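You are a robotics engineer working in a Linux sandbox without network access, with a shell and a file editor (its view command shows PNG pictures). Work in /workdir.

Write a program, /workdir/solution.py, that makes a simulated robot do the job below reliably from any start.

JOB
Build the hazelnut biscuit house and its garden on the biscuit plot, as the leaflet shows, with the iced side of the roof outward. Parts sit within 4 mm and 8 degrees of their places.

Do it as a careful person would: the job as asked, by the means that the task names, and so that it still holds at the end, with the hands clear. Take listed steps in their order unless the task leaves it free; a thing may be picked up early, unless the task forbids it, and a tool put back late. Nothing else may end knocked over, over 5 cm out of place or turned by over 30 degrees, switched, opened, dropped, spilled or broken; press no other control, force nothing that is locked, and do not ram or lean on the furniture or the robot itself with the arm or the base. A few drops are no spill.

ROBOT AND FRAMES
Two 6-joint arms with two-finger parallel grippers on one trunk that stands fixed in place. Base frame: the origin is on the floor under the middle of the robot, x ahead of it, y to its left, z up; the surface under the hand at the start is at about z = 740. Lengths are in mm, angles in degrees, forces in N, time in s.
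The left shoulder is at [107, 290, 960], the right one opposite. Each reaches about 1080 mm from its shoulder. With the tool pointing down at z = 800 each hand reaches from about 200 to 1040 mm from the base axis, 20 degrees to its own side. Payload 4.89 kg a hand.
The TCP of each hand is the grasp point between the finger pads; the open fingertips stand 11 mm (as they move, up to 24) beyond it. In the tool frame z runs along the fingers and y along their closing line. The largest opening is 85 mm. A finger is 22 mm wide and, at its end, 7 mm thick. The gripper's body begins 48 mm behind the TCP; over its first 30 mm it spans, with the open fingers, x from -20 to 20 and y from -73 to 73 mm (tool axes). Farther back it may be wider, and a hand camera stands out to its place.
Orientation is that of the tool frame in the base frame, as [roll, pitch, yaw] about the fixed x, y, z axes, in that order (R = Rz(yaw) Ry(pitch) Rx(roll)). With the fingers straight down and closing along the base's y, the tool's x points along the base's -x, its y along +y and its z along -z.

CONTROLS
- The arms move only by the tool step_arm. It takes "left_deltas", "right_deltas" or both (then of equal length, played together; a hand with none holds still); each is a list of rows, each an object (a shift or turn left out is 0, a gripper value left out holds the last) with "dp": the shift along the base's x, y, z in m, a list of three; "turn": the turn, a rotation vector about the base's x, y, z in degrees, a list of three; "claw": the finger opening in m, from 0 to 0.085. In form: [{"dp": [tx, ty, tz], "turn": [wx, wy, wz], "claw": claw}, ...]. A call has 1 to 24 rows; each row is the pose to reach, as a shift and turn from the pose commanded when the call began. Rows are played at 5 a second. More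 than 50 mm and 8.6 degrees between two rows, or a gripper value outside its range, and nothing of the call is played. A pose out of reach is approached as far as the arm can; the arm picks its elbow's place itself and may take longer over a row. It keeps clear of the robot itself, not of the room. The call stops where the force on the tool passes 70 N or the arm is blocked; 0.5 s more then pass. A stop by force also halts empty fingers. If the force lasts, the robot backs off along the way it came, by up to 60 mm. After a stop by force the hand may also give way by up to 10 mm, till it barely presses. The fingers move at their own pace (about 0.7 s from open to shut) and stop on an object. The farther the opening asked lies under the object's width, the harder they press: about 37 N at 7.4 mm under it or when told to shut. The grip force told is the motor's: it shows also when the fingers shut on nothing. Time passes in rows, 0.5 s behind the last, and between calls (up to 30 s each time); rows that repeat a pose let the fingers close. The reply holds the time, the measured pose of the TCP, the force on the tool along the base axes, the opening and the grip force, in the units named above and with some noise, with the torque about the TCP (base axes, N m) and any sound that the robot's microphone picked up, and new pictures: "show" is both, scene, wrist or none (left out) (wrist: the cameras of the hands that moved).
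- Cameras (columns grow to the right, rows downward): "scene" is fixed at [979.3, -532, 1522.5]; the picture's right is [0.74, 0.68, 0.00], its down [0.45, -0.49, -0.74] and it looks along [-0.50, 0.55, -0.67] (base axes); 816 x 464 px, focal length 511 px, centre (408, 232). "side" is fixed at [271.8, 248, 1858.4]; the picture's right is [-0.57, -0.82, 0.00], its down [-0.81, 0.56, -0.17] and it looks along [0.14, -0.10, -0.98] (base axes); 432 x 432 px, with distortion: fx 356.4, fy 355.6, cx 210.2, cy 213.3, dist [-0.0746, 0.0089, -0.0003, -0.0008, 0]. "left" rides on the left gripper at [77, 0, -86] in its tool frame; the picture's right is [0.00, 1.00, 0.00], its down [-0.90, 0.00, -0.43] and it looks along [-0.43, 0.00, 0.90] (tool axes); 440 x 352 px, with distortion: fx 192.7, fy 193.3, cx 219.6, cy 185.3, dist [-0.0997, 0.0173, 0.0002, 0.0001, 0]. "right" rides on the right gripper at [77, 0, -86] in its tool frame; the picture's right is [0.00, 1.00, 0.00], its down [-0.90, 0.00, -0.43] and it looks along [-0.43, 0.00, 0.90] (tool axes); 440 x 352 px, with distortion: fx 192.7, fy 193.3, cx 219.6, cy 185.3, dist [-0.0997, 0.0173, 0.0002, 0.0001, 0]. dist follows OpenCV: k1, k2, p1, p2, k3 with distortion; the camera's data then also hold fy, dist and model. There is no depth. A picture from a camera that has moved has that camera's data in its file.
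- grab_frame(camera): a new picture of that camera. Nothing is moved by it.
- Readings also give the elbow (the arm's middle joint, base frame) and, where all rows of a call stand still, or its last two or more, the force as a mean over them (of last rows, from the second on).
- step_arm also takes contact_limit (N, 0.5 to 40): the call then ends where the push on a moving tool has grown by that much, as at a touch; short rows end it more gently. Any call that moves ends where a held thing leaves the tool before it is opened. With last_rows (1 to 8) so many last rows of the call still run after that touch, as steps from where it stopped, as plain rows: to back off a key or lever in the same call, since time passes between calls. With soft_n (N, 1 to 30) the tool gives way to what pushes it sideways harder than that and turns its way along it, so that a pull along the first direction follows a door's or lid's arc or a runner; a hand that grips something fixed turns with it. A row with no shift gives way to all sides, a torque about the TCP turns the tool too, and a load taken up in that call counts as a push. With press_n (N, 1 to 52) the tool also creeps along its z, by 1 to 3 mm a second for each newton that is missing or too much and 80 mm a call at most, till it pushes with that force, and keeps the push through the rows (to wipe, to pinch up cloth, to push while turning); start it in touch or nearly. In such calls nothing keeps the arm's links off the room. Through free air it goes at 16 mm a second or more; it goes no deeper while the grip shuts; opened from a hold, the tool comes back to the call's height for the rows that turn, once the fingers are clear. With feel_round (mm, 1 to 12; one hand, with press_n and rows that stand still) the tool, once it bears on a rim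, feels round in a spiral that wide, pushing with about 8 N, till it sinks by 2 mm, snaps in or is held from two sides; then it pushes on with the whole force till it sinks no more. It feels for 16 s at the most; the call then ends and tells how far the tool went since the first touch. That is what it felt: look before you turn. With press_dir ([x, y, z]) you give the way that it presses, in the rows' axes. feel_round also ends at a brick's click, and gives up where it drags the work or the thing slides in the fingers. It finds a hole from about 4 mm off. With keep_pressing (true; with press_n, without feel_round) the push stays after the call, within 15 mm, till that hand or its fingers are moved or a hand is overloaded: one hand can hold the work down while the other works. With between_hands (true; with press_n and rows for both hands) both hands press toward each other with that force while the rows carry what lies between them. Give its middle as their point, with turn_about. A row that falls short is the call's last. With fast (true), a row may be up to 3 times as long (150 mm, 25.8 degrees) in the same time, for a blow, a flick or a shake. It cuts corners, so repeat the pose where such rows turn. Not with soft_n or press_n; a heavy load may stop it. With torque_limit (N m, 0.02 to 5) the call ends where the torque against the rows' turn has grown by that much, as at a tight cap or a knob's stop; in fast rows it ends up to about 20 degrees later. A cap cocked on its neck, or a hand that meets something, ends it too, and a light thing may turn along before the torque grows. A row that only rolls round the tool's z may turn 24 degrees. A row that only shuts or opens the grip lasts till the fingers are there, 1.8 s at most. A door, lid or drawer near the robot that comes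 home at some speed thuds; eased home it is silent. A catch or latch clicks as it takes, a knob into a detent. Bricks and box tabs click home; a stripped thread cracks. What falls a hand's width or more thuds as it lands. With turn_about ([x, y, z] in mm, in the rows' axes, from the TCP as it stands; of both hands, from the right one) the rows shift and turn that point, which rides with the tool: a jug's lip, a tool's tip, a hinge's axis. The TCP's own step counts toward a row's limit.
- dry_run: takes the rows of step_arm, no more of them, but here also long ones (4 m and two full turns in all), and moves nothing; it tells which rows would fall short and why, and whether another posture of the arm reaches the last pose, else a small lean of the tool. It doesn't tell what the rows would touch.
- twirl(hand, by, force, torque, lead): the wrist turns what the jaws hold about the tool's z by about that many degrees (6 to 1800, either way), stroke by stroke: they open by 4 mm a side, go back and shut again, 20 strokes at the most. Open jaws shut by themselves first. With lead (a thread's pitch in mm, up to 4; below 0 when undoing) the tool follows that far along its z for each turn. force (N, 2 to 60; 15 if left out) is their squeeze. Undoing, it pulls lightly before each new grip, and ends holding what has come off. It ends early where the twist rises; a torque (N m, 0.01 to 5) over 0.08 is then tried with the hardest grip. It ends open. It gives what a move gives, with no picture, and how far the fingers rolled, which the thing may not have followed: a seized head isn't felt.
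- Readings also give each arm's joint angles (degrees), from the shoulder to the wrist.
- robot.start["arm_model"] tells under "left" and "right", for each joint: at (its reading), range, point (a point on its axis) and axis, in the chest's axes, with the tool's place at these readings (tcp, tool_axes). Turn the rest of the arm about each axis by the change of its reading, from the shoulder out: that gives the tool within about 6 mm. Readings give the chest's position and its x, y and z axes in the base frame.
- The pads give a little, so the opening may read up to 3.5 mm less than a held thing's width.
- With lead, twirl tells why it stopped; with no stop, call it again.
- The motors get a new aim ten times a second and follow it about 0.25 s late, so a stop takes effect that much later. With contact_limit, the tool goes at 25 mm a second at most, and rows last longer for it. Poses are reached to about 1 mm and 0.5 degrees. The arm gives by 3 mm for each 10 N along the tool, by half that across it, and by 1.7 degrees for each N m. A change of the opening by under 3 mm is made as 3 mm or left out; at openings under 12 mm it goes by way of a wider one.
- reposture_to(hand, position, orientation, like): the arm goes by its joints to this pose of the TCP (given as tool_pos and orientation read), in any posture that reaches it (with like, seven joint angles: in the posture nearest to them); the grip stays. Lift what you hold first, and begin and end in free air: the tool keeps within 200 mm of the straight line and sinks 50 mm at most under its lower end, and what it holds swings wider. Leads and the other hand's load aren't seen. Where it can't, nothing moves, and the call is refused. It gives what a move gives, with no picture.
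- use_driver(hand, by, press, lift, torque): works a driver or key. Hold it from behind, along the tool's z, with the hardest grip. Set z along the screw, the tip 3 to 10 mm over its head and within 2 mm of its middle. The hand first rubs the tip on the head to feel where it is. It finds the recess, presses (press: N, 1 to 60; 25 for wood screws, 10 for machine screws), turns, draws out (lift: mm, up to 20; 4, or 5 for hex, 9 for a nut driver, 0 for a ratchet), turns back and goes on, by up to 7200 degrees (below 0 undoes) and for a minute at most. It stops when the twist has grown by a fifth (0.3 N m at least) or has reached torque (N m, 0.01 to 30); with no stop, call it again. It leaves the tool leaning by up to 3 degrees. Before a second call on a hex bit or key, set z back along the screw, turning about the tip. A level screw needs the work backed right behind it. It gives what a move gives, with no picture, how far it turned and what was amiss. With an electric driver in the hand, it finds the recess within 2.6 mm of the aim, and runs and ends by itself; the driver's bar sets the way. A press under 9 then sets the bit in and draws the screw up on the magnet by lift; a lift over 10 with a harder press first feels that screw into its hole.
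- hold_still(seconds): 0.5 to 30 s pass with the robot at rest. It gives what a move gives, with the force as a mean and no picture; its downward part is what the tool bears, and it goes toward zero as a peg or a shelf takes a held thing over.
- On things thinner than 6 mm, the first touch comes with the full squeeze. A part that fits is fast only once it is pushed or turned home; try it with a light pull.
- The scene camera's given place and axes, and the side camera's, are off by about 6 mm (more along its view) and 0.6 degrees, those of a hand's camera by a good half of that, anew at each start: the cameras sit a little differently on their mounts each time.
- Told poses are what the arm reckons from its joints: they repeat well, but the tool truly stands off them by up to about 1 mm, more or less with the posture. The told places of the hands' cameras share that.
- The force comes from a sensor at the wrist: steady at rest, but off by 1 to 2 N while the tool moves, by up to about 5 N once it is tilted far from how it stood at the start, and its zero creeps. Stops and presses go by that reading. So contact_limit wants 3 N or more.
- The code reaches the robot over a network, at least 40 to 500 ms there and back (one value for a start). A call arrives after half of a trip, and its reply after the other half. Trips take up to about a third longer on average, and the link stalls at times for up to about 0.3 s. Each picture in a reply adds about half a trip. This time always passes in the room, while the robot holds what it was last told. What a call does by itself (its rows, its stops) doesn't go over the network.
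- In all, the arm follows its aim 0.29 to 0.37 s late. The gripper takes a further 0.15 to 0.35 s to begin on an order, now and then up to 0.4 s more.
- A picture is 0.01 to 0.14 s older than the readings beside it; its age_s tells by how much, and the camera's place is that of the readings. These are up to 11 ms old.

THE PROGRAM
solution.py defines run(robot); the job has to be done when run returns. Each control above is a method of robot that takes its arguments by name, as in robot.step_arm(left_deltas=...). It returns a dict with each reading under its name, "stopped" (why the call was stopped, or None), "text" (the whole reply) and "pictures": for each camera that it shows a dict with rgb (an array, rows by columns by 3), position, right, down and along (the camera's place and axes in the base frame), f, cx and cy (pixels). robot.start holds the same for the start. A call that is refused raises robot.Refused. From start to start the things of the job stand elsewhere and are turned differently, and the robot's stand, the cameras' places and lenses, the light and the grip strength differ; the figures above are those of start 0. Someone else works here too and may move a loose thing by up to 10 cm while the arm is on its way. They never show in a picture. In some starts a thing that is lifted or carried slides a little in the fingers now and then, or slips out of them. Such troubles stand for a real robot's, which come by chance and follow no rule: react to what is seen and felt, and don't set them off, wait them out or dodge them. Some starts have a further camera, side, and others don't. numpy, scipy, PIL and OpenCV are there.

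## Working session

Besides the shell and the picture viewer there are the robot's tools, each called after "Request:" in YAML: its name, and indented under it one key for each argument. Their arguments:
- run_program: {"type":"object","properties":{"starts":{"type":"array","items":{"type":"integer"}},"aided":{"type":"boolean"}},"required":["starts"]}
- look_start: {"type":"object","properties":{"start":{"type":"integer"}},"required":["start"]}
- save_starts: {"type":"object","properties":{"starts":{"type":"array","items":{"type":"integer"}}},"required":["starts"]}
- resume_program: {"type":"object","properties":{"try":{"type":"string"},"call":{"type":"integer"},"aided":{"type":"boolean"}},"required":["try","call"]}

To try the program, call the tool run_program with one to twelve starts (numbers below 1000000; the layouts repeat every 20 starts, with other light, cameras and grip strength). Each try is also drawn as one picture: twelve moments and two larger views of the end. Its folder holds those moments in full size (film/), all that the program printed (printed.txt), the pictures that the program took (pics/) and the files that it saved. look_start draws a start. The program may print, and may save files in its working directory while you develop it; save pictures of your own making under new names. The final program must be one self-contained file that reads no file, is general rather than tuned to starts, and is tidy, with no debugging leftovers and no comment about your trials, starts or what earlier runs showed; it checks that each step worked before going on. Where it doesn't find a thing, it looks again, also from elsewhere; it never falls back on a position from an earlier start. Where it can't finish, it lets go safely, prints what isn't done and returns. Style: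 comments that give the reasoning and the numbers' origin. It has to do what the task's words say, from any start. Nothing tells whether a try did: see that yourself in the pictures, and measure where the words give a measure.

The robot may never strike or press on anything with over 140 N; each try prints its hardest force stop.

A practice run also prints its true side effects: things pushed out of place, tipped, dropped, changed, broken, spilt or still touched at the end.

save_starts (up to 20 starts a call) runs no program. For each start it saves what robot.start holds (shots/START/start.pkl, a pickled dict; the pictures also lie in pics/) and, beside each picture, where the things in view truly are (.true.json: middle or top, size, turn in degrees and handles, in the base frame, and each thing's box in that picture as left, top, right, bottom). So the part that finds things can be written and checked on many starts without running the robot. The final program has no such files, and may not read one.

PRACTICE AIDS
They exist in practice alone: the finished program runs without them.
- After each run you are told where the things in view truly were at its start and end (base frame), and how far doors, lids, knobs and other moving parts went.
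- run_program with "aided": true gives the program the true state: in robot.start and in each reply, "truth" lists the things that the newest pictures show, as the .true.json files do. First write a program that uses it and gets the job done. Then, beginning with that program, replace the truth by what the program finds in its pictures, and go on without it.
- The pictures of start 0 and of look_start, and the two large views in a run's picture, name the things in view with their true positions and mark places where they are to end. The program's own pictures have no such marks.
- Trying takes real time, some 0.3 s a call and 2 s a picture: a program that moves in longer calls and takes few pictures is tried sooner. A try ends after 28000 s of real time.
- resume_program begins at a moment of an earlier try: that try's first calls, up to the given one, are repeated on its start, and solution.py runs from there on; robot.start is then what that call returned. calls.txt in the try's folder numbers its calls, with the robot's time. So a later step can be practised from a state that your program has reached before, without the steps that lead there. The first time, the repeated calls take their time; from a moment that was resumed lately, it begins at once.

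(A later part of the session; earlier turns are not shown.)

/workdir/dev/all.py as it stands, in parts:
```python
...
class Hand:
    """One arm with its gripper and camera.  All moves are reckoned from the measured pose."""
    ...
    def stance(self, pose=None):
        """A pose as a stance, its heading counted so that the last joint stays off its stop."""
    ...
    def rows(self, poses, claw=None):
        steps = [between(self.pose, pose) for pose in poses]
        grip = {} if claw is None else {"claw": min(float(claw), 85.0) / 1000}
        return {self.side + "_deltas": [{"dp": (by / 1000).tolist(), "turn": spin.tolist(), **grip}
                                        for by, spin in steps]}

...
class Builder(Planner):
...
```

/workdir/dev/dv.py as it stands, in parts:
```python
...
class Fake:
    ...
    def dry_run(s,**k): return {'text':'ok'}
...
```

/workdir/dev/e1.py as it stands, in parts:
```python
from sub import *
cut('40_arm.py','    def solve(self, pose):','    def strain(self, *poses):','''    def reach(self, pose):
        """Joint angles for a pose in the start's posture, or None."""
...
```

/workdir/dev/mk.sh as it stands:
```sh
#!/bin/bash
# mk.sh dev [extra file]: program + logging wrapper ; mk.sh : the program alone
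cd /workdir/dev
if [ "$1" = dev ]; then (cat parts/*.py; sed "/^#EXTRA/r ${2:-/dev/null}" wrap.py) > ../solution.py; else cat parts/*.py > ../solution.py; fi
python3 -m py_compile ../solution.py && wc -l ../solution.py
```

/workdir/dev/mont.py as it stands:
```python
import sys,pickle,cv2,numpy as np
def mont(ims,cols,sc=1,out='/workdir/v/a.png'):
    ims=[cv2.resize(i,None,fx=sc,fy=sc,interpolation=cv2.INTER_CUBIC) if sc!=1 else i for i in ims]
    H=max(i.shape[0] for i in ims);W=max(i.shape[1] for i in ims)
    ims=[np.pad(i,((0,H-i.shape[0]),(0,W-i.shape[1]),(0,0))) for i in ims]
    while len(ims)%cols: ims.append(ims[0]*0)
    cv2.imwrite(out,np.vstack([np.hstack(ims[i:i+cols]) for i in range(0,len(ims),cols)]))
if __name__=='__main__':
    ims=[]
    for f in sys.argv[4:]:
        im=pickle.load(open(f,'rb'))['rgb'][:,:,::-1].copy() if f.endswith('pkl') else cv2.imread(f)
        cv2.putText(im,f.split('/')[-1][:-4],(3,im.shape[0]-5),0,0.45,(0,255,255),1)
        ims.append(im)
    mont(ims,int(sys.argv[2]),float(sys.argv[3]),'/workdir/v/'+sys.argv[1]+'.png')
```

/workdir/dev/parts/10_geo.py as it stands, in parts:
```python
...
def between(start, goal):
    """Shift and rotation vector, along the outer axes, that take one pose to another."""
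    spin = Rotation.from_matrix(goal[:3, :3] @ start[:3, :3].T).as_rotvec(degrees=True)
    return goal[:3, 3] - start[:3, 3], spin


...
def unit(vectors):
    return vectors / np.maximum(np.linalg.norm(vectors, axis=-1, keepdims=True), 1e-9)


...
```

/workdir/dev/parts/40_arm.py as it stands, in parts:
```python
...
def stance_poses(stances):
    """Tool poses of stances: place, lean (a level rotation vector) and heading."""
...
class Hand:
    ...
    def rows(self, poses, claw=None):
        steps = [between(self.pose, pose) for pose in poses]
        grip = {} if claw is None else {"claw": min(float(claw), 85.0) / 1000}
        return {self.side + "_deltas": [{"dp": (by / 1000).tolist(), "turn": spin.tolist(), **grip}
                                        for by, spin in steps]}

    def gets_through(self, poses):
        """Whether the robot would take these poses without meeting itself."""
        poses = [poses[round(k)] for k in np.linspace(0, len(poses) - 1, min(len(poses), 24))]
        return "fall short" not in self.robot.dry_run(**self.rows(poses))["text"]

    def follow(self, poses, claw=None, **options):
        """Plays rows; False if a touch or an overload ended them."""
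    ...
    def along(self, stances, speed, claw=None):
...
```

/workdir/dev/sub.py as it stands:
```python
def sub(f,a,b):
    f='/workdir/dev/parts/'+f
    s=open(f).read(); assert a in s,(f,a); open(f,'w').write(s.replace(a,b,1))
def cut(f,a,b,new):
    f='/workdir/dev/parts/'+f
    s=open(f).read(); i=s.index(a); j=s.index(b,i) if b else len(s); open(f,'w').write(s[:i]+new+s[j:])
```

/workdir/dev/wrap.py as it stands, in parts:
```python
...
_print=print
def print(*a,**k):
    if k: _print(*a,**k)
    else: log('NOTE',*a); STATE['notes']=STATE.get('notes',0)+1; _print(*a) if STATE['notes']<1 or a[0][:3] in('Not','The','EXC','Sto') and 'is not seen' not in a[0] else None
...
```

```bash
cd /workdir/dev; sed -n 262,290p parts/80_build.py; ls ../tries 2>/dev/null | tail; ls ..; cat lg.sh; cat dv.py
```

```text
                             key=lambda pose: abs((pose @ grasp.pose)[:3, :3] - np.eye(3)).sum())
        above = scene.plot[:3, :3] @ step.way_out * (plan.entry + max(hand.depth + 5, 16))
        try:
            self.bring(hand, moved(scene.plot @ target @ inverse(hand.load.pose), above))
            in_sight = self.sight_plot([hand.view()], [hand.held])
            if in_sight:
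                self.insert(hand, plan, scene.plot @ target)
        except Trouble as trouble:
            self.failed += [tool] * (not isinstance(trouble, Astray))      # a slip is no fault of the hold
            raise
        if not in_sight:
            self.put_down(hand)
            self.seek_plot()
            raise Trouble("the plot was not where it should be")
        tool = hand.pose
        scene.built[step] = step.place
        self.let_go(hand, plan.slack)
        self.review(self.close_views(hand, tool, grasp.open), step)

    def check(self, bearing):
        """Looks at all that is built from four sides."""
        views = self.look_about(carry(self.scene.plot, (0, 0, 30)), 270, 38, bearing)
        self.sight_plot(views)
        self.review(views)

    def work(self):
        """Does the leaflet's steps in their order; a part that falls is found and picked up again."""
        scene, tries, upset, checked = self.scene, collections.Counter(), False, False

__pycache__
dev
pics
runs
shots
solution.py
start0
v
#!/bin/bash
# lg.sh run from to : compact log between two robot times
awk -v a=$2 -v b=${3:-99999} '$1+0>=a && $1+0<=b && $1 ~ /^[0-9.]+$/' /workdir/runs/$1/log.txt | sed -E "s/\[ +/[/g; s/ +/ /g; s#/along/follow##; s#/follow##; s/\{'contact_limit': ([0-9.]+)\}/L\1/; s/'//g; s/dp \[[^]]*\] //; s/stopped in row ([0-9]+) \([a-z ]*\): the force on the tool changed.*/TOUCH \1/" | { [ -n "$F" ] && cat || grep -v " fit "; } | cut -c1-${W:-190}
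import sys,glob,pickle,json,time
import numpy as np, cv2
np.set_printoptions(precision=2,suppress=True,linewidth=170)
_src=''.join(open(f).read() for f in sorted(glob.glob('/workdir/dev/parts/*.py')))
exec(compile(_src,'/workdir/dev/all.py','exec'))
open('/workdir/dev/all.py','w').write(_src)
sys.path.insert(0,'/workdir/dev')
from mont import mont
def L(f): return pickle.load(open(f if f.startswith('/') else '/workdir/runs/'+f+'.pkl','rb'))
def toolpose(r,h): return frame(r[h+'_tool_pos'],Rotation.from_euler('xyz',r[h+'_orientation'],degrees=True).as_matrix())
def oldview(f,mounts=None):
    p=L(f); r=p['reading']
    h=min(('left','right'),key=lambda h:np.linalg.norm(carry(toolpose(r,h),[77,0,-86])-p['position']))
    v=View(p,np.eye(4) if mounts is None else mounts[h],[(toolpose(r,h),r[h+'_gripper_width'])]); v.hand=h; v.reading=r; v.truth=p.get('truth')
    return v
def canvas(v,sc=3,mask=False):
    im=np.clip(v.rgb,0,255).astype(np.uint8)[:,:,::-1].copy()
    if mask: im[v.clear<.5,0]=140
    return cv2.resize(im,None,fx=sc,fy=sc,interpolation=cv2.INTER_CUBIC)
def dots(im,uv,sc=3,col=(255,0,0),r=1):
    for u in uv:
        if abs(u).max()<2000: cv2.circle(im,tuple(int(x) for x in np.round(((u+.5)*sc-.5)*16)),r*16,col,-1,cv2.LINE_AA,4)
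def wire(im,v,b,others=(),sc=3,col=(255,0,0)):
    P=carry(b.pose,b.shape.points); o=v.pose[:3,3]; d=P-o; n=np.linalg.norm(d,axis=1)
    dep,_=first_hits([b]+[x for x in others if x is not b],o,d/n[:,None])
    dots(im,v.project(P[dep>n-2]),sc,col)
def rect(v,T,ur,vr,S=5,g=10):
    a,b=np.meshgrid(np.arange(ur[0],ur[1],1/S),np.arange(vr[1],vr[0],-1/S))
    m=v.project(carry(T,np.stack([a,b,0*a],-1))).astype(np.float32)
    im=cv2.remap(np.clip(v.rgb,0,255).astype(np.uint8)[:,:,::-1],m,None,cv2.INTER_LANCZOS4)
    if g:
        ov=im.copy()
        for x in range(int(np.ceil(ur[0]/g))*g,ur[1],g): cv2.line(ov,(int((x-ur[0])*S),0),(int((x-ur[0])*S),im.shape[0]),(255,0,0),1)
        for y in range(int(np.ceil(vr[0]/g))*g,vr[1],g): cv2.line(ov,(0,int((vr[1]-y)*S)),(im.shape[1],int((vr[1]-y)*S)),(255,0,0),1)
        im=cv2.addWeighted(im,.7,ov,.3,0)
        for x in range(int(np.ceil(ur[0]/(2*g)))*2*g,ur[1],2*g): cv2.putText(im,str(x),(int((x-ur[0])*S)+2,12),0,.4,(0,0,255))
        for y in range(int(np.ceil(vr[0]/(2*g)))*2*g,vr[1],2*g): cv2.putText(im,str(y),(2,int((vr[1]-y)*S)-2),0,.4,(0,0,255))
    return im
def truthframes(truth):
    g=lambda n:sorted([np.array(t['centre']) for t in truth if t['name']==n],key=lambda c:c[0])
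    w=g('biscuit wall')[0];gw=g('window gable')[0]
    ya=np.degrees(np.arctan2(gw[1]-w[1],gw[0]-w[0])); ca=(w+gw)/2
    cr=g('fir tree crown'); po=g('gate post')
    cc=(cr[0]+cr[1])/2
    d=cc-po[0]; yb=np.degrees(np.arctan2(d[1],d[0])-np.arctan2(-80,255))
    pl=[t for t in truth if t['name']=='biscuit plot'][0]
    return shift(*pl['centre'][:2],760)@turn(z=pl['yaw']),shift(ca[0],ca[1],748)@turn(z=ya),shift(cc[0],cc[1],748)@turn(z=yb)@shift(-127.5)
def truthof(s): return json.load(open(glob.glob(f'/workdir/shots/{s%20}/pics/*scene.true.json')[0]))['things']
def rackparts(A,B):
    S=lambda x,y,z: shift(x,y,z)@turn(z=-90)
    a=[('wall',S(-127.5,0,9)),('wall',S(-76.5,0,9)),('roof',S(-25.5,0,48.5)),('roof',S(25.5,0,48.5)),('doorway gable',S(76.5,0,0)),('window gable',S(127.5,0,0)),('chimney',S(97,-102,9))]
    b=[('roll',shift(-127.5,-32,16)@turn(90)),('door',S(-76.5,-35,9)),('post',S(-127.5,80,9)),('post',S(-76.5,80,9))]+[(k,S(x,y,z)) for k,x,z in (('fence',-25.5,9),('fence',25.5,9),('foot',76.5,9),('crown',127.5,0)) for y in (-50,50)]
    return [part(k,A@T) for k,T in a],[part(k,B@T) for k,T in b]
def pixrays(v,step=1):
    H,W=v.rgb.shape[:2]; uv=grid(np.arange(0,H,step),np.arange(0,W,step))[:,::-1]
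    K=np.array([[v.focal[0],0,v.middle[0]],[0,v.focal[1],v.middle[1]],[0,0,1]])
    n=cv2.undistortPointsIter(np.ascontiguousarray(uv).reshape(-1,1,2),K,v.distortion,None,None,(3,30,1e-9)).reshape(-1,2)
    return unit(np.c_[n,np.ones(len(n))])@v.pose[:3,:3].T,(len(range(0,H,step)),len(range(0,W,step)))
class Ev:
    """recorded pictures of a run with the builder's state"""
    def __init__(s,run):
        d=pickle.load(open(glob.glob(f'/workdir/runs/{run}/events.pkl')[0],'rb')); s.ev=d['events']; s.start=d['start']
    def view(s,i,mount=None):
        e=s.ev[i]; p=dict(e['picture']); p['rgb']=cv2.imdecode(np.frombuffer(p['rgb'],np.uint8),1); h=e['cam']; r=e['readings']
        if h not in('left','right'): return View(p)
        k=int(h=='left')
        v=View(p,e['state']['mounts'][k] if mount is None else mount,[(toolpose(r,h),r[h+'_gripper_width'])],e['state']['tints'][k]); v.tool=toolpose(r,h); v.hand=h
        ld=e['state']['loads'][k]; v.load=ld and part(ld[0],v.tool@ld[1]); v.truth=e['truth']; v.e=e
        return v
    def scene(s,i):
        st=s.ev[i]['state']; sc=Scene(); sc.plot=st['plot']; sc.racks=list(st['racks'])
        sc.built={[x for x in STEPS if x.name==k][0]:v for k,v in st['built'].items()}
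        sc.packed=[[part(*x) for x in p] for p in st['packed']]; sc.loose=[Body(x[0],SHAPES[x[0].replace('junk ','')],x[1]) for x in st['loose']]; sc.lost=[part(*x) for x in st.get('lost',[])]
        return sc
    def draw(s,i,sc=2,wires=True,mask=False):
        v=s.view(i); im=canvas(v,sc,mask); bs=s.scene(i).bodies()+([v.load] if getattr(v,'load',None) else [])
        if wires:
            for b in bs:
                if b.kind not in('rack','board'): wire(im,v,b,bs,sc,(255,0,0))
        cv2.putText(im,f"{i} {s.ev[i]['step']} {s.ev[i]['by'][-3:-1]}",(5,18),0,.55,(0,0,255),2)
        return im
def sheet(ims,cols,name):
    h=max(i.shape[0] for i in ims); w=max(i.shape[1] for i in ims); rows=(len(ims)+cols-1)//cols
    out=np.zeros((rows*h,cols*w,3),np.uint8)
    for k,i in enumerate(ims): out[k//cols*h:k//cols*h+i.shape[0],k%cols*w:k%cols*w+i.shape[1]]=i
    cv2.imwrite(f'/workdir/v/{name}.png',out)
def put(h,pose,w):
    j=np.zeros(7); j[h.real]=h.solve(pose)
    h.readings.update({h.side+'_tool_pos':pose[:3,3],h.side+'_orientation':Rotation.from_matrix(pose[:3,:3]).as_euler('xyz',degrees=True),h.side+'_gripper_width':w,h.side+'_joint angles':j})
class Fake:
    def __init__(s,start): s.start=start
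    def dry_run(s,**k): return {'text':'ok'}
    class Refused(Exception): pass
def builder(E,i):
    b=Builder(Fake(E.start)); b.scene=E.scene(i); b.hands[0].readings.update(E.ev[i]['readings']); st=E.ev[i]['state']
    for h,m,t,l in zip(b.hands,st['mounts'],st['tints'],st['loads']): h.mount=m; h.tint=t; h.load=l and part(*l)
    return b
def crops(views,body,known,sc=3,half=None,wires=True):
    ims=[]
    for v in views:
        im=canvas(v,sc)
        if wires:
            for p in pieces([body]): wire(im,v,p,known,sc)
        h=half or int(sc*(body.shape.radius+12)*v.focal[0]/np.linalg.norm(body.centre-v.pose[:3,3]))
        c=((v.project(body.centre)+.5)*sc); 
        ims.append(cv2.resize(cv2.getRectSubPix(im,(2*h,2*h),(float(c[0]),float(c[1]))),(250,250),interpolation=cv2.INTER_AREA))
    return ims
_EV={}
def case(a):
    """builder at the moment after a find; the found part is loose"""
    r,i=a.split(':'); i=int(i); r=r.replace('s','_start')
    if r not in _EV: _EV.clear(); _EV[r]=retint(Ev(r))
    E=_EV[r]; b=builder(E,min(i+1,len(E.ev)-1)); sc=b.scene
    body=([x for x in sc.lost+sc.loose if 'junk' not in x.kind] or sc.loose)[-1]
    if body in sc.lost: sc.lost.remove(body); sc.loose.append(body)
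    body.kind=body.kind.replace('junk ','')
    body.pose=settled(settled(body,sc.among(sc.bodies([body]))),sc.among(sc.bodies([body]))).pose
    for h in b.hands: put(h,stance_poses([350, 430 * h.sign, TABLE + 360, 0, 0, 0])[0],85); h.load=None
    step=[s for s in STEPS if s.name==E.ev[i]['step']][0]
    return E,b,body,step.after(sc.built)
def retint(E):
    """sets the tints in an older recording"""
    if np.any(E.ev[-1]['state']['tints']): return E
    T=[]
    for h in ('right','left'):
        js=[j for j,e in enumerate(E.ev[:20]) if 'calibrate' in e['by'] and e['cam']==h]
        T.append(colour_cast([E.view(j) for j in js],E.scene(min(20,len(E.ev)-1)).bodies()))
    for e in E.ev: e['state']['tints']=T
    return E
```

```bash
cd /workdir/dev; grep -n "#30[3-9] \|#31[0-9] \|TROUBLE" ../runs/035_start59/log.txt | cut -c1-220 | head -20; grep -n "^ *30[4-9]\|^ *31[0-9]" ../runs/035_start59/calls.txt | cut -c1-250 | head -20; ls ../runs/035_start59
```

```text
337:  510.7    #303 picture 66 left build/close_views/views/view
338:  510.7    #305 l views/along/follow 5 dp [90.21  1.95 -0.44]  -> [703.7 122.9 858.3] [179.8  -0.1 -88.4] F [-0.5 -0.1 -0.5] w 20.8 0.2  
339:  512.9    #306 picture 67 left build/close_views/views/view
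353:  512.9 !!!!! TROUBLE there is no view of the foot
558:  741.6 !!!!! TROUBLE there is no view of the fence
563:  754.8 !!!!! TROUBLE there is no view of the fence
304:304 511.1 s dry_run
305:305 512.9 s step_arm
306:306 513.0 s grab_frame
307:307 514.2 s dry_run
308:308 514.5 s dry_run
309:309 514.7 s dry_run
310:310 514.9 s dry_run
311:311 515.0 s dry_run
312:312 515.2 s dry_run
313:313 515.5 s dry_run
314:314 515.7 s dry_run
315:315 515.9 s dry_run
316:316 516.1 s dry_run
317:317 516.3 s dry_run
318:318 516.5 s dry_run
319:319 516.7 s dry_run
calls.txt
events.pkl
film
film.png
log.txt
pics
printed.txt
solution.py
```

```bash
cd /workdir/dev; python rs.py 035s59:67 3; cat >> ex_resume.py <<'E'
_gt=Hand.gets_through
CNT=[0]
def gt(h,poses):
    poses2=[poses[round(k)] for k in np.linspace(0, len(poses) - 1, min(len(poses), 24))]
    t=h.robot.dry_run(**h.rows(poses2))["text"]
    if 'fall short' in t:
        _print(h.side,h.stance().round(),h.stance(poses[-1]).round(),len(poses),h.joints,t[:900]); CNT[0]+=1
        if CNT[0]>2: raise SystemExit
    return 'fall short' not in t
Hand.gets_through=gt
E
./mk.sh dev ex_resume.py; W=200 ./lg.sh 035_start59 505 530
```

```text
2554 ../solution.py
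035_start59 call 306
2564 ../solution.py
 506.4 #300 l straight 7 -> [659. 88.2 841.2] [179.9 -0.1 -88.4] F [-0.2 0.2 -0.7] w 14.0 0.1 
 508.6 #302 l views 5 -> [612.9 122. 858.9] [179.9 -0.1 -88.4] F [0. 0.2 -0.3] w 20.8 0.0 
 510.7 #303 picture 66 left build/close_views/views/view
 510.7 #305 l views 5 -> [703.7 122.9 858.3] [179.8 -0.1 -88.4] F [-0.5 -0.1 -0.5] w 20.8 0.2 
 512.9 #306 picture 67 left build/close_views/views/view
 512.9 icing 0.07190542420027815
 512.9 icing 0.0
 512.9 ===== right fir foot
 512.9 !!!!! TROUBLE there is no view of the foot
 512.9 NOTE Right fir foot: there is no view of the foot.
 512.9 #337 l free_hands/fingers 2 -> [703.6 122.9 858.3] [179.9 -0.1 -88.4] F [-0.3 0. -0.6] w 25.9 0.1 
 521.9 #339 l straight 9 -> [702.9 123. 943.1] [179.9 -0.1 -88.4] F [0.1 0.2 -0.1] w 25.9 0.1 
 524.6 ===== right fir foot
 524.6 #341 l views 8 -> [670.6 270.9 856.9] [180. 0.2 -89.4] F [0.5 -0.5 0.1] w 20.8 0.1 
 527.8 #342 picture 68 left seize/close_views/views/view
 527.8 #344 l views 5 -> [579.8 268.9 856. ] [-179.9 0.2 -89.4] F [0.2 0.1 -0.8] w 20.8 0.1 
```

Request:
resume_program:
  try: "035_start59"
  call: 306

```text
start 59: the program ran to its end; ended at 514 s after 3 calls; force stops 0; side effects: none; picture: runs/036_start59/film.png
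truly, at the start (base frame, mm): biscuit plot middle [601.0, -24.0, 750.0], turned -89.0 degrees; biscuit wall middle [433.0, -372.0, 785.0], turned -73.0 degrees; window gable middle [677.0, -298.0, 808.0], turned -73.0 degrees; roof panel middle [580.0, -328.0, 796.0], turned 84.0 degrees; fir tree foot middle [625.0, 335.0, 775.0], turned -90.0 degrees; fir tree crown middle [676.0, 335.0, 786.0], turned -90.0 degrees; gate post middle [472.0, 365.0, 776.0], turned -90.0 degrees; biscuit wall middle [482.0, -357.0, 785.0], turned -73.0 degrees; doorway gable middle [629.0, -313.0, 808.0], turned -73.0 degrees; roof panel middle [531.0, -343.0, 796.0], turned 84.0 degrees; fir tree foot middle [625.0, 235.0, 775.0], turned -90.0 degrees; fir tree crown middle [676.0, 235.0, 786.0], turned -90.0 degrees; gate post middle [421.0, 365.0, 776.0], turned -90.0 degrees; biscuit fence middle [574.0, 335.0, 768.0], turned -90.0 degrees; biscuit fence middle [574.0, 235.0, 768.0], turned -90.0 degrees; biscuit fence middle [523.0, 335.0, 768.0], turned -90.0 degrees
truly, at the end (base frame, mm): biscuit plot middle [601.0, -24.0, 750.0], turned -89.0 degrees; biscuit wall middle [615.0, 25.0, 788.0], turned 1.0 degrees; window gable middle [662.0, -21.0, 820.0], turned -88.0 degrees; roof panel middle [616.0, 16.0, 847.0], turned -89.0 degrees; fir tree foot middle [659.0, 89.0, 779.0], turned -89.0 degrees; fir tree crown middle [676.0, 335.0, 786.0], turned -90.0 degrees; gate post middle [472.0, 365.0, 776.0], turned -90.0 degrees; biscuit wall middle [618.0, -71.0, 788.0], turned 1.0 degrees; doorway gable middle [570.0, -24.0, 820.0], turned -88.0 degrees; roof panel middle [618.0, -61.0, 847.0], turned 91.0 degrees; fir tree foot middle [625.0, 235.0, 775.0], turned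 -90.0 degrees; fir tree crown middle [676.0, 235.0, 786.0], turned -90.0 degrees; gate post middle [421.0, 365.0, 776.0], turned -90.0 degrees; biscuit fence middle [574.0, 335.0, 768.0], turned -90.0 degrees; biscuit fence middle [574.0, 235.0, 768.0], turned -90.0 degrees; biscuit fence middle [523.0, 335.0, 768.0], turned -90.0 degrees
left [703. 123. 858.  -0.   0.  92.] [671. 200. 856.   0.  -0. -89.] 25 [ 13.8  37.3  82.9 120.1  89.9 105.4] left hand would fall short: row 24 (row 24: joint 6 at its end (1 is at the shoulder); short by 2.0 mm and 102.0 degrees; another posture of the arm reaches the last pose)
left [703. 123. 858.  -0.   0.  92.] [671. 200. 872.   0.  -0. -89.] 25 [ 13.8  37.3  82.9 120.1  89.9 105.4] left hand would fall short: row 24 (row 24: joint 6 at its end (1 is at the shoulder); short by 2.0 mm and 102.0 degrees; another posture of the arm reaches the last pose)
left [703. 123. 858.  -0.   0.  92.] [671. 200. 886.   0.  -0. -89.] 25 [ 13.8  37.3  82.9 120.1  89.9 105.4] left hand would fall short: row 24 (row 24: joint 6 at its end (1 is at the shoulder); short by 2.0 mm and 102.0 degrees; another posture of the arm reaches the last pose)
EXC at right fir foot ^^^^^^^^^^^^^^
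  File "solution.py", line 1682, in views
    if way is not None and hand.gets_through(paced(way, 200)):
                           ~~~~~~~~~~~~~~~~~^^^^^^^^^^^^^^^^^
  File "solution.py", line 2554, in gt
    if CNT[0]>2: raise SystemExit
                 ^^^^^^^^^^^^^^^^
SystemExit
```

```bash
cd /workdir/dev; python - <<'E'
from sub import *
sub('40_arm.py','''        steps = [between(self.pose, pose) for pose in poses]
        grip = {} if claw is None else {"claw": min(float(claw), 85.0) / 1000}
        return {self.side + "_deltas": [{"dp": (by / 1000).tolist(), "turn": spin.tolist(), **grip}
                                        for by, spin in steps]}
''','''        grip = {} if claw is None else {"claw": min(float(claw), 85.0) / 1000}
        rows, last = [], np.zeros(3)
        for by, spin in (between(self.pose, pose) for pose in poses):
            # Past half a turn the shortest rotation flips round, while the rows have to go on as they went.
            last = min(spin, spin - 360 * unit(spin), key=lambda option: np.linalg.norm(option - last))
            rows.append({"dp": (by / 1000).tolist(), "turn": last.tolist(), **grip})
        return {self.side + "_deltas": rows}
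''')
E
grep -n "def unit" -A4 parts/10_geo.py; python rs.py 035s59:67 1; cat >> ex_resume.py <<'E'
_gt=Hand.gets_through
def gt(h,poses):
    r=_gt(h,poses)
    if not r: _print('short',h.side,h.stance().round(),h.stance(poses[-1]).round())
    return r
Hand.gets_through=gt
def work(b):
    h=b.hands[1]
    s=h.stance(); print(s)
    h.along([s,s+(0,0,100,0,0,0)],100)
    for k in (-1,1):
        s=h.stance(); P=stance_poses([s+(0,0,0,0,0,k*8.2*j) for j in range(1,25)])
        _print(h.gets_through(list(P)),h.rows(P)['left_deltas'][-1]); h.follow(list(P)); h.follow([P[-1]]*2); _print(h.stance(),h.readings['stopped'])
Builder.work=work
E
./mk.sh dev ex_resume.py
```

```text
60:def unit(vectors):
61-    return vectors / np.maximum(np.linalg.norm(vectors, axis=-1, keepdims=True), 1e-9)
62-
63-
64-def grid(*axes):
2557 ../solution.py
035_start59 call 306
2571 ../solution.py
```

Request:
resume_program:
  try: "035_start59"
  call: 306

```text
start 59: the program ran to its end; ended at 513 s after 0 calls; force stops 0; side effects: none; picture: runs/037_start59/film.png
truly, at the start (base frame, mm): biscuit plot middle [601.0, -24.0, 750.0], turned -89.0 degrees; biscuit wall middle [433.0, -372.0, 785.0], turned -73.0 degrees; window gable middle [677.0, -298.0, 808.0], turned -73.0 degrees; roof panel middle [580.0, -328.0, 796.0], turned 84.0 degrees; fir tree foot middle [625.0, 335.0, 775.0], turned -90.0 degrees; fir tree crown middle [676.0, 335.0, 786.0], turned -90.0 degrees; gate post middle [472.0, 365.0, 776.0], turned -90.0 degrees; biscuit wall middle [482.0, -357.0, 785.0], turned -73.0 degrees; doorway gable middle [629.0, -313.0, 808.0], turned -73.0 degrees; roof panel middle [531.0, -343.0, 796.0], turned 84.0 degrees; fir tree foot middle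 [625.0, 235.0, 775.0], turned -90.0 degrees; fir tree crown middle [676.0, 235.0, 786.0], turned -90.0 degrees; gate post middle [421.0, 365.0, 776.0], turned -90.0 degrees; biscuit fence middle [574.0, 335.0, 768.0], turned -90.0 degrees; biscuit fence middle [574.0, 235.0, 768.0], turned -90.0 degrees; biscuit fence middle [523.0, 335.0, 768.0], turned -90.0 degrees
truly, at the end (base frame, mm): biscuit plot middle [601.0, -24.0, 750.0], turned -89.0 degrees; biscuit wall middle [615.0, 25.0, 788.0], turned 1.0 degrees; window gable middle [662.0, -21.0, 820.0], turned -88.0 degrees; roof panel middle [616.0, 16.0, 847.0], turned -89.0 degrees; fir tree foot middle [659.0, 89.0, 779.0], turned -89.0 degrees; fir tree crown middle [676.0, 335.0, 786.0], turned -90.0 degrees; gate post middle [472.0, 365.0, 776.0], turned -90.0 degrees; biscuit wall middle [618.0, -71.0, 788.0], turned 1.0 degrees; doorway gable middle [570.0, -24.0, 820.0], turned -88.0 degrees; roof panel middle [618.0, -61.0, 847.0], turned 91.0 degrees; fir tree foot middle [625.0, 235.0, 775.0], turned -90.0 degrees; fir tree crown middle [676.0, 235.0, 786.0], turned -90.0 degrees; gate post middle [421.0, 365.0, 776.0], turned -90.0 degrees; biscuit fence middle [574.0, 335.0, 768.0], turned -90.0 degrees; biscuit fence middle [574.0, 235.0, 768.0], turned -90.0 degrees; biscuit fence middle [523.0, 335.0, 768.0], turned -90.0 degrees
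EXC at left fir foot ,'The','EXC','Sto') and 'is not seen' not in a[0] else None
                                                                                                   ^^^^^^^^^^^^^^^^^^^^^^^^^^^^^^^^^^^^
ValueError: The truth value of an array with more than one element is ambiguous. Use a.any() or a.all()
```

```bash
cd /workdir/dev; sed -i 's/s=h.stance(); print(s)/s=h.stance(); _print(s)/' ex_resume.py; ./mk.sh dev ex_resume.py
```

```text
2571 ../solution.py
```

Request:
resume_program:
  try: "035_start59"
  call: 306

```text
start 59: the program ran to its end; ended at 533 s after 8 calls; force stops 0; side effects: none; picture: runs/038_start59/film.png
truly, at the start (base frame, mm): biscuit plot middle [601.0, -24.0, 750.0], turned -89.0 degrees; biscuit wall middle [433.0, -372.0, 785.0], turned -73.0 degrees; window gable middle [677.0, -298.0, 808.0], turned -73.0 degrees; roof panel middle [580.0, -328.0, 796.0], turned 84.0 degrees; fir tree foot middle [625.0, 335.0, 775.0], turned -90.0 degrees; fir tree crown middle [676.0, 335.0, 786.0], turned -90.0 degrees; gate post middle [472.0, 365.0, 776.0], turned -90.0 degrees; biscuit wall middle [482.0, -357.0, 785.0], turned -73.0 degrees; doorway gable middle [629.0, -313.0, 808.0], turned -73.0 degrees; roof panel middle [531.0, -343.0, 796.0], turned 84.0 degrees; fir tree foot middle [625.0, 235.0, 775.0], turned -90.0 degrees; fir tree crown middle [676.0, 235.0, 786.0], turned -90.0 degrees; gate post middle [421.0, 365.0, 776.0], turned -90.0 degrees; biscuit fence middle [574.0, 335.0, 768.0], turned -90.0 degrees; biscuit fence middle [574.0, 235.0, 768.0], turned -90.0 degrees; biscuit fence middle [523.0, 335.0, 768.0], turned -90.0 degrees
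truly, at the end (base frame, mm): biscuit plot middle [601.0, -24.0, 750.0], turned -89.0 degrees; biscuit wall middle [615.0, 25.0, 788.0], turned 1.0 degrees; window gable middle [662.0, -21.0, 820.0], turned -88.0 degrees; roof panel middle [616.0, 16.0, 847.0], turned -89.0 degrees; fir tree foot middle [659.0, 89.0, 779.0], turned -89.0 degrees; fir tree crown middle [676.0, 335.0, 786.0], turned -90.0 degrees; gate post middle [472.0, 365.0, 776.0], turned -90.0 degrees; biscuit wall middle [618.0, -71.0, 788.0], turned 1.0 degrees; doorway gable middle [570.0, -24.0, 820.0], turned -88.0 degrees; roof panel middle [618.0, -61.0, 847.0], turned 91.0 degrees; fir tree foot middle [625.0, 235.0, 775.0], turned -90.0 degrees; fir tree crown middle [676.0, 235.0, 786.0], turned -90.0 degrees; gate post middle [421.0, 365.0, 776.0], turned -90.0 degrees; biscuit fence middle [574.0, 335.0, 768.0], turned -90.0 degrees; biscuit fence middle [574.0, 235.0, 768.0], turned -90.0 degrees; biscuit fence middle [523.0, 335.0, 768.0], turned -90.0 degrees
[703.6 122.7 858.4  -0.1   0.1  91.6]
True {'dp': [0.0, 0.0, 0.0], 'turn': [-0.333756177239965, -0.3529367233808217, -196.7994005135265]}
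[ 703.4   123.3   958.2    -0.26    0.17 -105.  ] None
True {'dp': [0.0, 0.0, 0.0], 'turn': [0.5984732947109381, 0.9064255267763889, 196.79700257493738]}
[703.5  123.4  958.6   -0.21   0.19  91.6 ] None
The house and its garden are built.
```

```bash
cd /workdir/dev; ./mk.sh dev >/dev/null; for r in 19 39 59; do echo == $r; grep -n "=====\|TROUBLE" ../runs/035_start$r/log.txt | grep -A3 "right fir foot" | head -12; done; cat notes.py; cat parts/30_world.py
```

```text
== 19
382:  558.3 ===== right fir foot
383:  558.3 !!!!! TROUBLE there is no view of the foot
387:  571.3 ===== right fir foot
487:  672.3 !!!!! TROUBLE the right fir foot does not go in
550:  740.1 ===== right fir foot
583:  794.3 ===== left fir crown
619:  835.6 ===== right fir crown
663:  887.5 ===== left side fence
== 39
348:  548.2 ===== right fir foot
349:  548.2 !!!!! TROUBLE there is no view of the foot
353:  562.4 ===== right fir foot
453:  670.2 !!!!! TROUBLE the right fir foot does not go in
514:  741.3 ===== right fir foot
547:  797.2 ===== left fir crown
583:  840.5 ===== right fir crown
619:  880.5 ===== left side fence
== 59
352:  512.9 ===== right fir foot
353:  512.9 !!!!! TROUBLE there is no view of the foot
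357:  524.6 ===== right fir foot
398:  575.5 ===== left fir crown
433:  614.0 ===== right fir crown
469:  652.7 ===== left side fence
# nt.py run... : notes per step
import sys,re,glob
for r in sys.argv[1:]:
  for d in sorted(glob.glob('/workdir/runs/'+r)):
    out=d.split('/')[-1]; last=None; prev=None; n=0
    for l in open(d+'/log.txt'):
        m=re.search(r'===== (.*)',l); t=l.split()[0].split('.')[0] if l.split() else ''
        if m:
            if m.group(1)!=last: out+='\n%s %s:'%(t,m.group(1))
            last=m.group(1); continue
        m=re.search(r'NOTE (.*)',l)
        if m:
            s=m.group(1)
            s=re.sub(r'^[A-Z][a-z ]+: ','',s); s=re.sub(r'np.float64|array|the |[\[\]()\']','',s); s=re.sub(r' +',' ',s)
            if s.startswith('SIMULATED'): s='DROP@'+('ins' if 'insert' in s else 'bring' if 'bring' in s else 'lift'); prev='x'; out+=' '+s; skip=1; continue
            if 'slipped' in s and prev=='x': prev=None; continue
            m=re.match(r'found (.*?) (\d+)\. (-?\d+)\. (\d+)\. up ?(\S+) (\S+) (\S+) ?err ?(.*?) ?pictures to (\d+)',s)
            if m:
                e=m.group(8); e='' if e=='None' else ' e%.0f'%sum(float(x)**2 for x in e.split())**.5
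                s='F%s(z%s y%.1f%s)'%(m.group(9),m.group(4),abs(float(m.group(6))),e)
            m=re.match(r'relay (\w)\w+, (\S+), ?(\S+)',s)
            if m: s='R0' if s=='relay None' else 'R%s%s/%s'%m.groups()
            s=re.sub(r'(doorway |window )?(gable|wall|roof|door|roll|chimney|foot|crown|fence|post)\b ?','',s) if 'GIVEN' not in s and 'not seen at' not in s else s
            s=s.replace('fingers met something on their way to','MET').replace('has to be laid down at a better spot','RELOC').replace('is not found','NF').replace('no hold fits on','NOHOLD').replace('is not seen where it should be','UNSEEN').replace('was not gripped','NOGRIP').replace('there is no room for fingers at','NOROOM').replace('slipped out of fingers','SLIP').replace('is not where it was','GONE').replace('does not go in','NOTIN').replace('is not seen at its place','AMISS').replace('relay None','R0').rstrip('. ')
            if s==prev: out+='+'
            else: out+=' '+s
            prev=s
    print(out)

# ----------------------------------------------------------------------------- the kit

def rails(x, y, length):
    return [Shape([box(x + side * 7, y, 5, length)], 0, 8, "rail", pitch=5.0) for side in (-1, 1)]


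def in_row(x, y, z):
    return shift(x, y, z) @ turn(z=-90)


# A rack's frame lies on its floor, 8 mm over the table, with x across its rows.  Each rack
# is listed as the parts that it is packed with and the wood that it is made of.
RACKS = [
    ([("wall", in_row(-127.5, 0, 9)), ("wall", in_row(-76.5, 0, 9)),
      ("roof", in_row(-25.5, 0, 48.5)), ("roof", in_row(25.5, 0, 48.5)),
      ("doorway gable", in_row(76.5, 0, 0)), ("window gable", in_row(127.5, 0, 0)),
      ("chimney", in_row(100, -100, 9))],
     [Shape([box(0, -24, 306, 212)], -8, 0, pitch=8.0), Shape([ring(100, -100, 18, 8)], 0, 10, "rail", pitch=5.0)]
     + [rail for x in np.arange(-127.5, 128, 51) for rail in rails(x, 0, 140)]),
    ([("roll", shift(-127.5, -30, 16) @ turn(90)), ("door", in_row(-76.5, -30, 9)),
      ("post", in_row(-127.5, 80, 9)), ("post", in_row(-76.5, 80, 9))]
     + [(kind, in_row(x, y, z)) for y in (-50, 50)
        for kind, x, z in (("fence", -25.5, 9), ("fence", 25.5, 9), ("foot", 76.5, 9), ("crown", 127.5, 0))],
     [Shape([box(0, 0, 306, 218)], -8, 0, pitch=8.0)] + rails(-76.5, -30, 60)
     + [Shape([ring(x, 80, 12, 8)], 0, 10, "rail", pitch=5.0) for x in (-127.5, -76.5)]
     + [Shape([box(-127.5, y, 20, 8)], 0, 14, "rail", pitch=5.0) for y in (-65, 5)]
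     + [rail for x in np.arange(-25.5, 128, 51) for rail in rails(x, 0, 200)])]


# ----------------------------------------------------------------------------- finding things

def sweep(views, pattern, height, area, headings, count=4):
    """The best poses of a pattern that stands level at a height, over all places and headings.

    The pattern is a list of (colour, points, weight).  Each colour's likeness is mapped onto
    level grids, so that the score of all places at once is a sum of shifted slices.
    """
    cell, pad = 4.0, 56
    xs, ys = (np.arange(low - pad * cell, high + pad * cell, cell) for low, high in area)
    flat, layers = grid(xs, ys), {}

    def layer(colour, level):
        if (colour, level) not in layers:
            total, seen = 0.0, 0.0
            for view in views:
                pixels = view.project(np.c_[flat, np.full(len(flat), height + level)])
                clear = lookup(view.clear, pixels)
                total, seen = total + clear * lookup(view.likeness(colour), pixels), seen + clear
            unseen = 0.8 if colour == "biscuit" else 0.0       # the wood is nearly as bright
            mean = (total + 0.05 * unseen) / (seen + 0.05)
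            layers[colour, level] = cv2.blur(mean.reshape(len(xs), len(ys)).astype(np.float32), (2, 2))
        return layers[colour, level]

    best = np.full((len(xs) - 2 * pad, len(ys) - 2 * pad), -np.inf, np.float32)
    heading = np.zeros_like(best)
    for yaw in headings:
        score = np.zeros_like(best)
        for colour, points, weight in pattern:
            total = np.zeros_like(best)
            for x, y, z in carry(turn(z=yaw), points):
                i, j = pad + round(x / cell + 0.5), pad + round(y / cell + 0.5)
                total += layer(colour, 8 * round(z / 8))[i:i + best.shape[0], j:j + best.shape[1]]
            score += total * (weight / len(points))
        heading[score > best] = yaw
        best = np.maximum(best, score)
    peaks = np.argwhere(best == maximum_filter(best, 11))
    peaks = peaks[np.argsort(-best[tuple(peaks.T)])][:count]
    return [shift(xs[pad + i], ys[pad + j], height) @ turn(z=heading[i, j]) for i, j in peaks]


def thinned(points, count):
    return points[np.random.default_rng(0).permutation(len(points))[:count]]


def plot_pattern():
    """Dark in the slots and on the board's rim, bright beside them."""
    flat = grid(span(168, 2), span(138, 2))
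    edge = BISCUIT.outline_distance(flat)
    inside = (abs(flat) < (148, 118)).all(1)
    points = np.c_[flat, np.zeros(len(flat))]
    return [("biscuit", thinned(points[(edge > 2) & inside], 40), -1.0),
            ("biscuit", thinned(points[(abs(edge - 4) < 2) & ~inside], 50), -1.0),
            ("biscuit", thinned(points[abs(edge + 8) < 2], 70), 2.0)]


def parts_pattern(bodies):
    """Each colour where the parts have it, and not in the air over and around them."""
    pattern, bodies = [], pieces(bodies)
    for colour in sorted({body.shape.colour for body in bodies} - set(FAINT)):
        own = [body for body in bodies if body.shape.colour == colour]
        points = np.vstack([thinned(carry(body.pose, body.shape.core), 16) for body in own])
        around = np.vstack([points + (x, y, 0) for x in (-60, 0, 60) for y in (-60, 0, 60)])
        around = around[(np.min([body.distance(around) for body in own], 0) > 35)
                        & (np.linalg.norm(around[:, :2], axis=1) < 215)]
        pattern += [(colour, points, 1.0), (colour, thinned(around, 30), -0.5)]
    return pattern


def locate(views, bodies, pattern, height, near=None):
    """Where a level group of bodies, given in its own frame, stands: (pose, support)."""
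    if near is None:                                # all that the arms reach
        area, headings, flips = ((260, 900), (-640, 640)), span(180, 3), (0, 180)
    else:
        area, flips = [(c - 130, c + 130) for c in near[:2, 3]], (0,)
        headings = np.degrees(np.arctan2(near[1, 0], near[0, 0])) + span(45, 3)
    results = []
    for guess in sweep(views, pattern, height, area, headings):
        for start in (guess @ turn(z=flip) for flip in flips):
            fit = Fit(views, [b.at(start @ b.pose) for b in bodies], about=start)
            fit.search(span(12, 3), span(12, 3), [0], [0], [0], span(4.5, 1.5))
            fit.refine((5, 5, 2, 0, 0, 2), (3, 2))
            results.append((fit.change() @ start, fit.support * min(1.0, fit.seen / 150)))
    pose, support = max(results, key=lambda result: result[1])
    return levelled(pose, height), support
```

```bash
cd /workdir/dev; for r in ../runs/0{24,28,29,35}_*; do echo $r $(grep "'build', 'sight_plot'" $r/log.txt | sed -E 's/.*step \[ *([-0-9.]+) +([-0-9.]+) +([-0-9.]+) .*sup ([0-9.]+) seen ([0-9]+)/\1,\2/' | awk -F, '{printf "%.1f ", sqrt($1*$1+$2*$2)}'); done
```

```text
../runs/024_start103 0.2 0.2 0.4 0.5 2.3 2.1 1.6 2.4 2.1 2.3 0.7 0.3 2.2 0.6 1.2 1.0 1.1 0.6 0.1
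../runs/024_start106 0.1 0.1 0.3 0.4 0.4 1.2 1.2 0.9 0.6 0.6 0.1 0.1 0.5 1.8 0.6 0.5 0.2 0.4 0.0
../runs/024_start107 0.2 0.3 0.3 0.9 1.7 1.1 1.0 2.2 1.9 1.9 0.1 0.2 0.2 0.2 0.3 0.5 0.6 0.4 0.6
../runs/024_start110 0.3 0.3 0.3 0.5 1.3 1.3 0.9 1.7 1.5 1.1 0.6 0.8 1.3 1.1 0.9 0.2 0.9 0.8 0.4
../runs/028_start116 0.4 0.3 0.3 0.5 1.2 1.8 0.7 2.1 1.8 1.2 1.1 0.9 1.3 1.6 1.5 1.4 1.4 0.9 0.8
../runs/028_start117 0.1 0.4 0.2 0.3 2.7 1.9 0.4 1.7 2.1 1.7 0.7 1.0 1.4 1.3 0.6 0.0 0.4 0.3 0.2
../runs/028_start118 0.2 0.1 0.3 0.4 1.5 0.7
../runs/028_start119 0.2 0.4 0.5 0.4 1.9 1.4 1.2 2.3 2.2 1.6 0.7 0.4 0.9 0.9 1.3 0.7 0.4 0.5 0.3
../runs/028_start120 0.4 0.2 0.5 0.6 2.0 2.5 1.3 1.5 1.3 1.5 1.6 1.3 1.3 1.1 0.8 2.1 1.7 0.6 0.2
../runs/028_start122 0.3 0.5 0.5 0.3 0.6 1.4 1.4 1.6 1.7 1.4 0.7 0.8 1.3 1.5 1.2 3.0 2.6 0.6 0.4
../runs/028_start124 0.2 0.8 0.5 0.6 2.7 4.1 2.2 1.1 1.9 2.6 0.8 0.4 0.8 0.7 0.1 0.3 0.6 1.0 0.3
../runs/028_start125 0.1 0.4 0.3 1.0 1.7 1.5 0.7 1.4 1.2 1.6 1.6 1.0 0.5 0.9 0.9 0.3 0.8 0.3 0.4
../runs/029_start118 0.2 0.3 0.4 0.1 1.2 0.6 0.6 1.5 1.1 1.1 0.5 0.4 0.8 0.4 0.3 0.3 0.4 0.5 0.6
../runs/029_start138 0.3 0.3 0.1 0.4 0.8 1.5 0.7 0.4 0.8 1.6 1.6 1.5 2.2 1.8 1.9 2.3 1.3 0.5 0.4
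../runs/035_start106 0.0 0.4 0.4 0.7 0.1 1.2 1.3 1.1 0.5 0.6 0.3 0.2 0.2 0.2 0.4 0.3 0.2 0.3 0.1
../runs/035_start126 0.4 0.5 0.1 0.1 1.3 0.9 1.0 1.7 1.0 1.7 0.6 0.7 0.8 1.2 1.1 0.8 0.8 0.3 0.5
../runs/035_start146 0.4 1.0 0.5 1.3 0.4 1.0 2.3 2.0 0.9 2.5 1.6 1.1 1.5 1.9 1.7 1.1 0.6 0.3 0.4
../runs/035_start19 0.5 0.6 0.6 0.6 1.7 2.1 1.3 1.0 1.5 1.7 2.7 1.2 0.8 0.8 1.3 1.9 1.3 0.9 0.9 0.2
../runs/035_start39 0.4 0.8 0.8 0.3 2.7 2.9 1.3 1.9 2.4 2.6 2.4 1.5 1.1 1.1 1.4 2.0 1.6 1.0 0.6 0.5
../runs/035_start59 0.4 0.9 0.6 0.7 1.4 1.9 1.9 1.8 1.1 2.7 3.4 3.4 2.3 2.6 1.6 1.2 1.6 1.3 0.1
```

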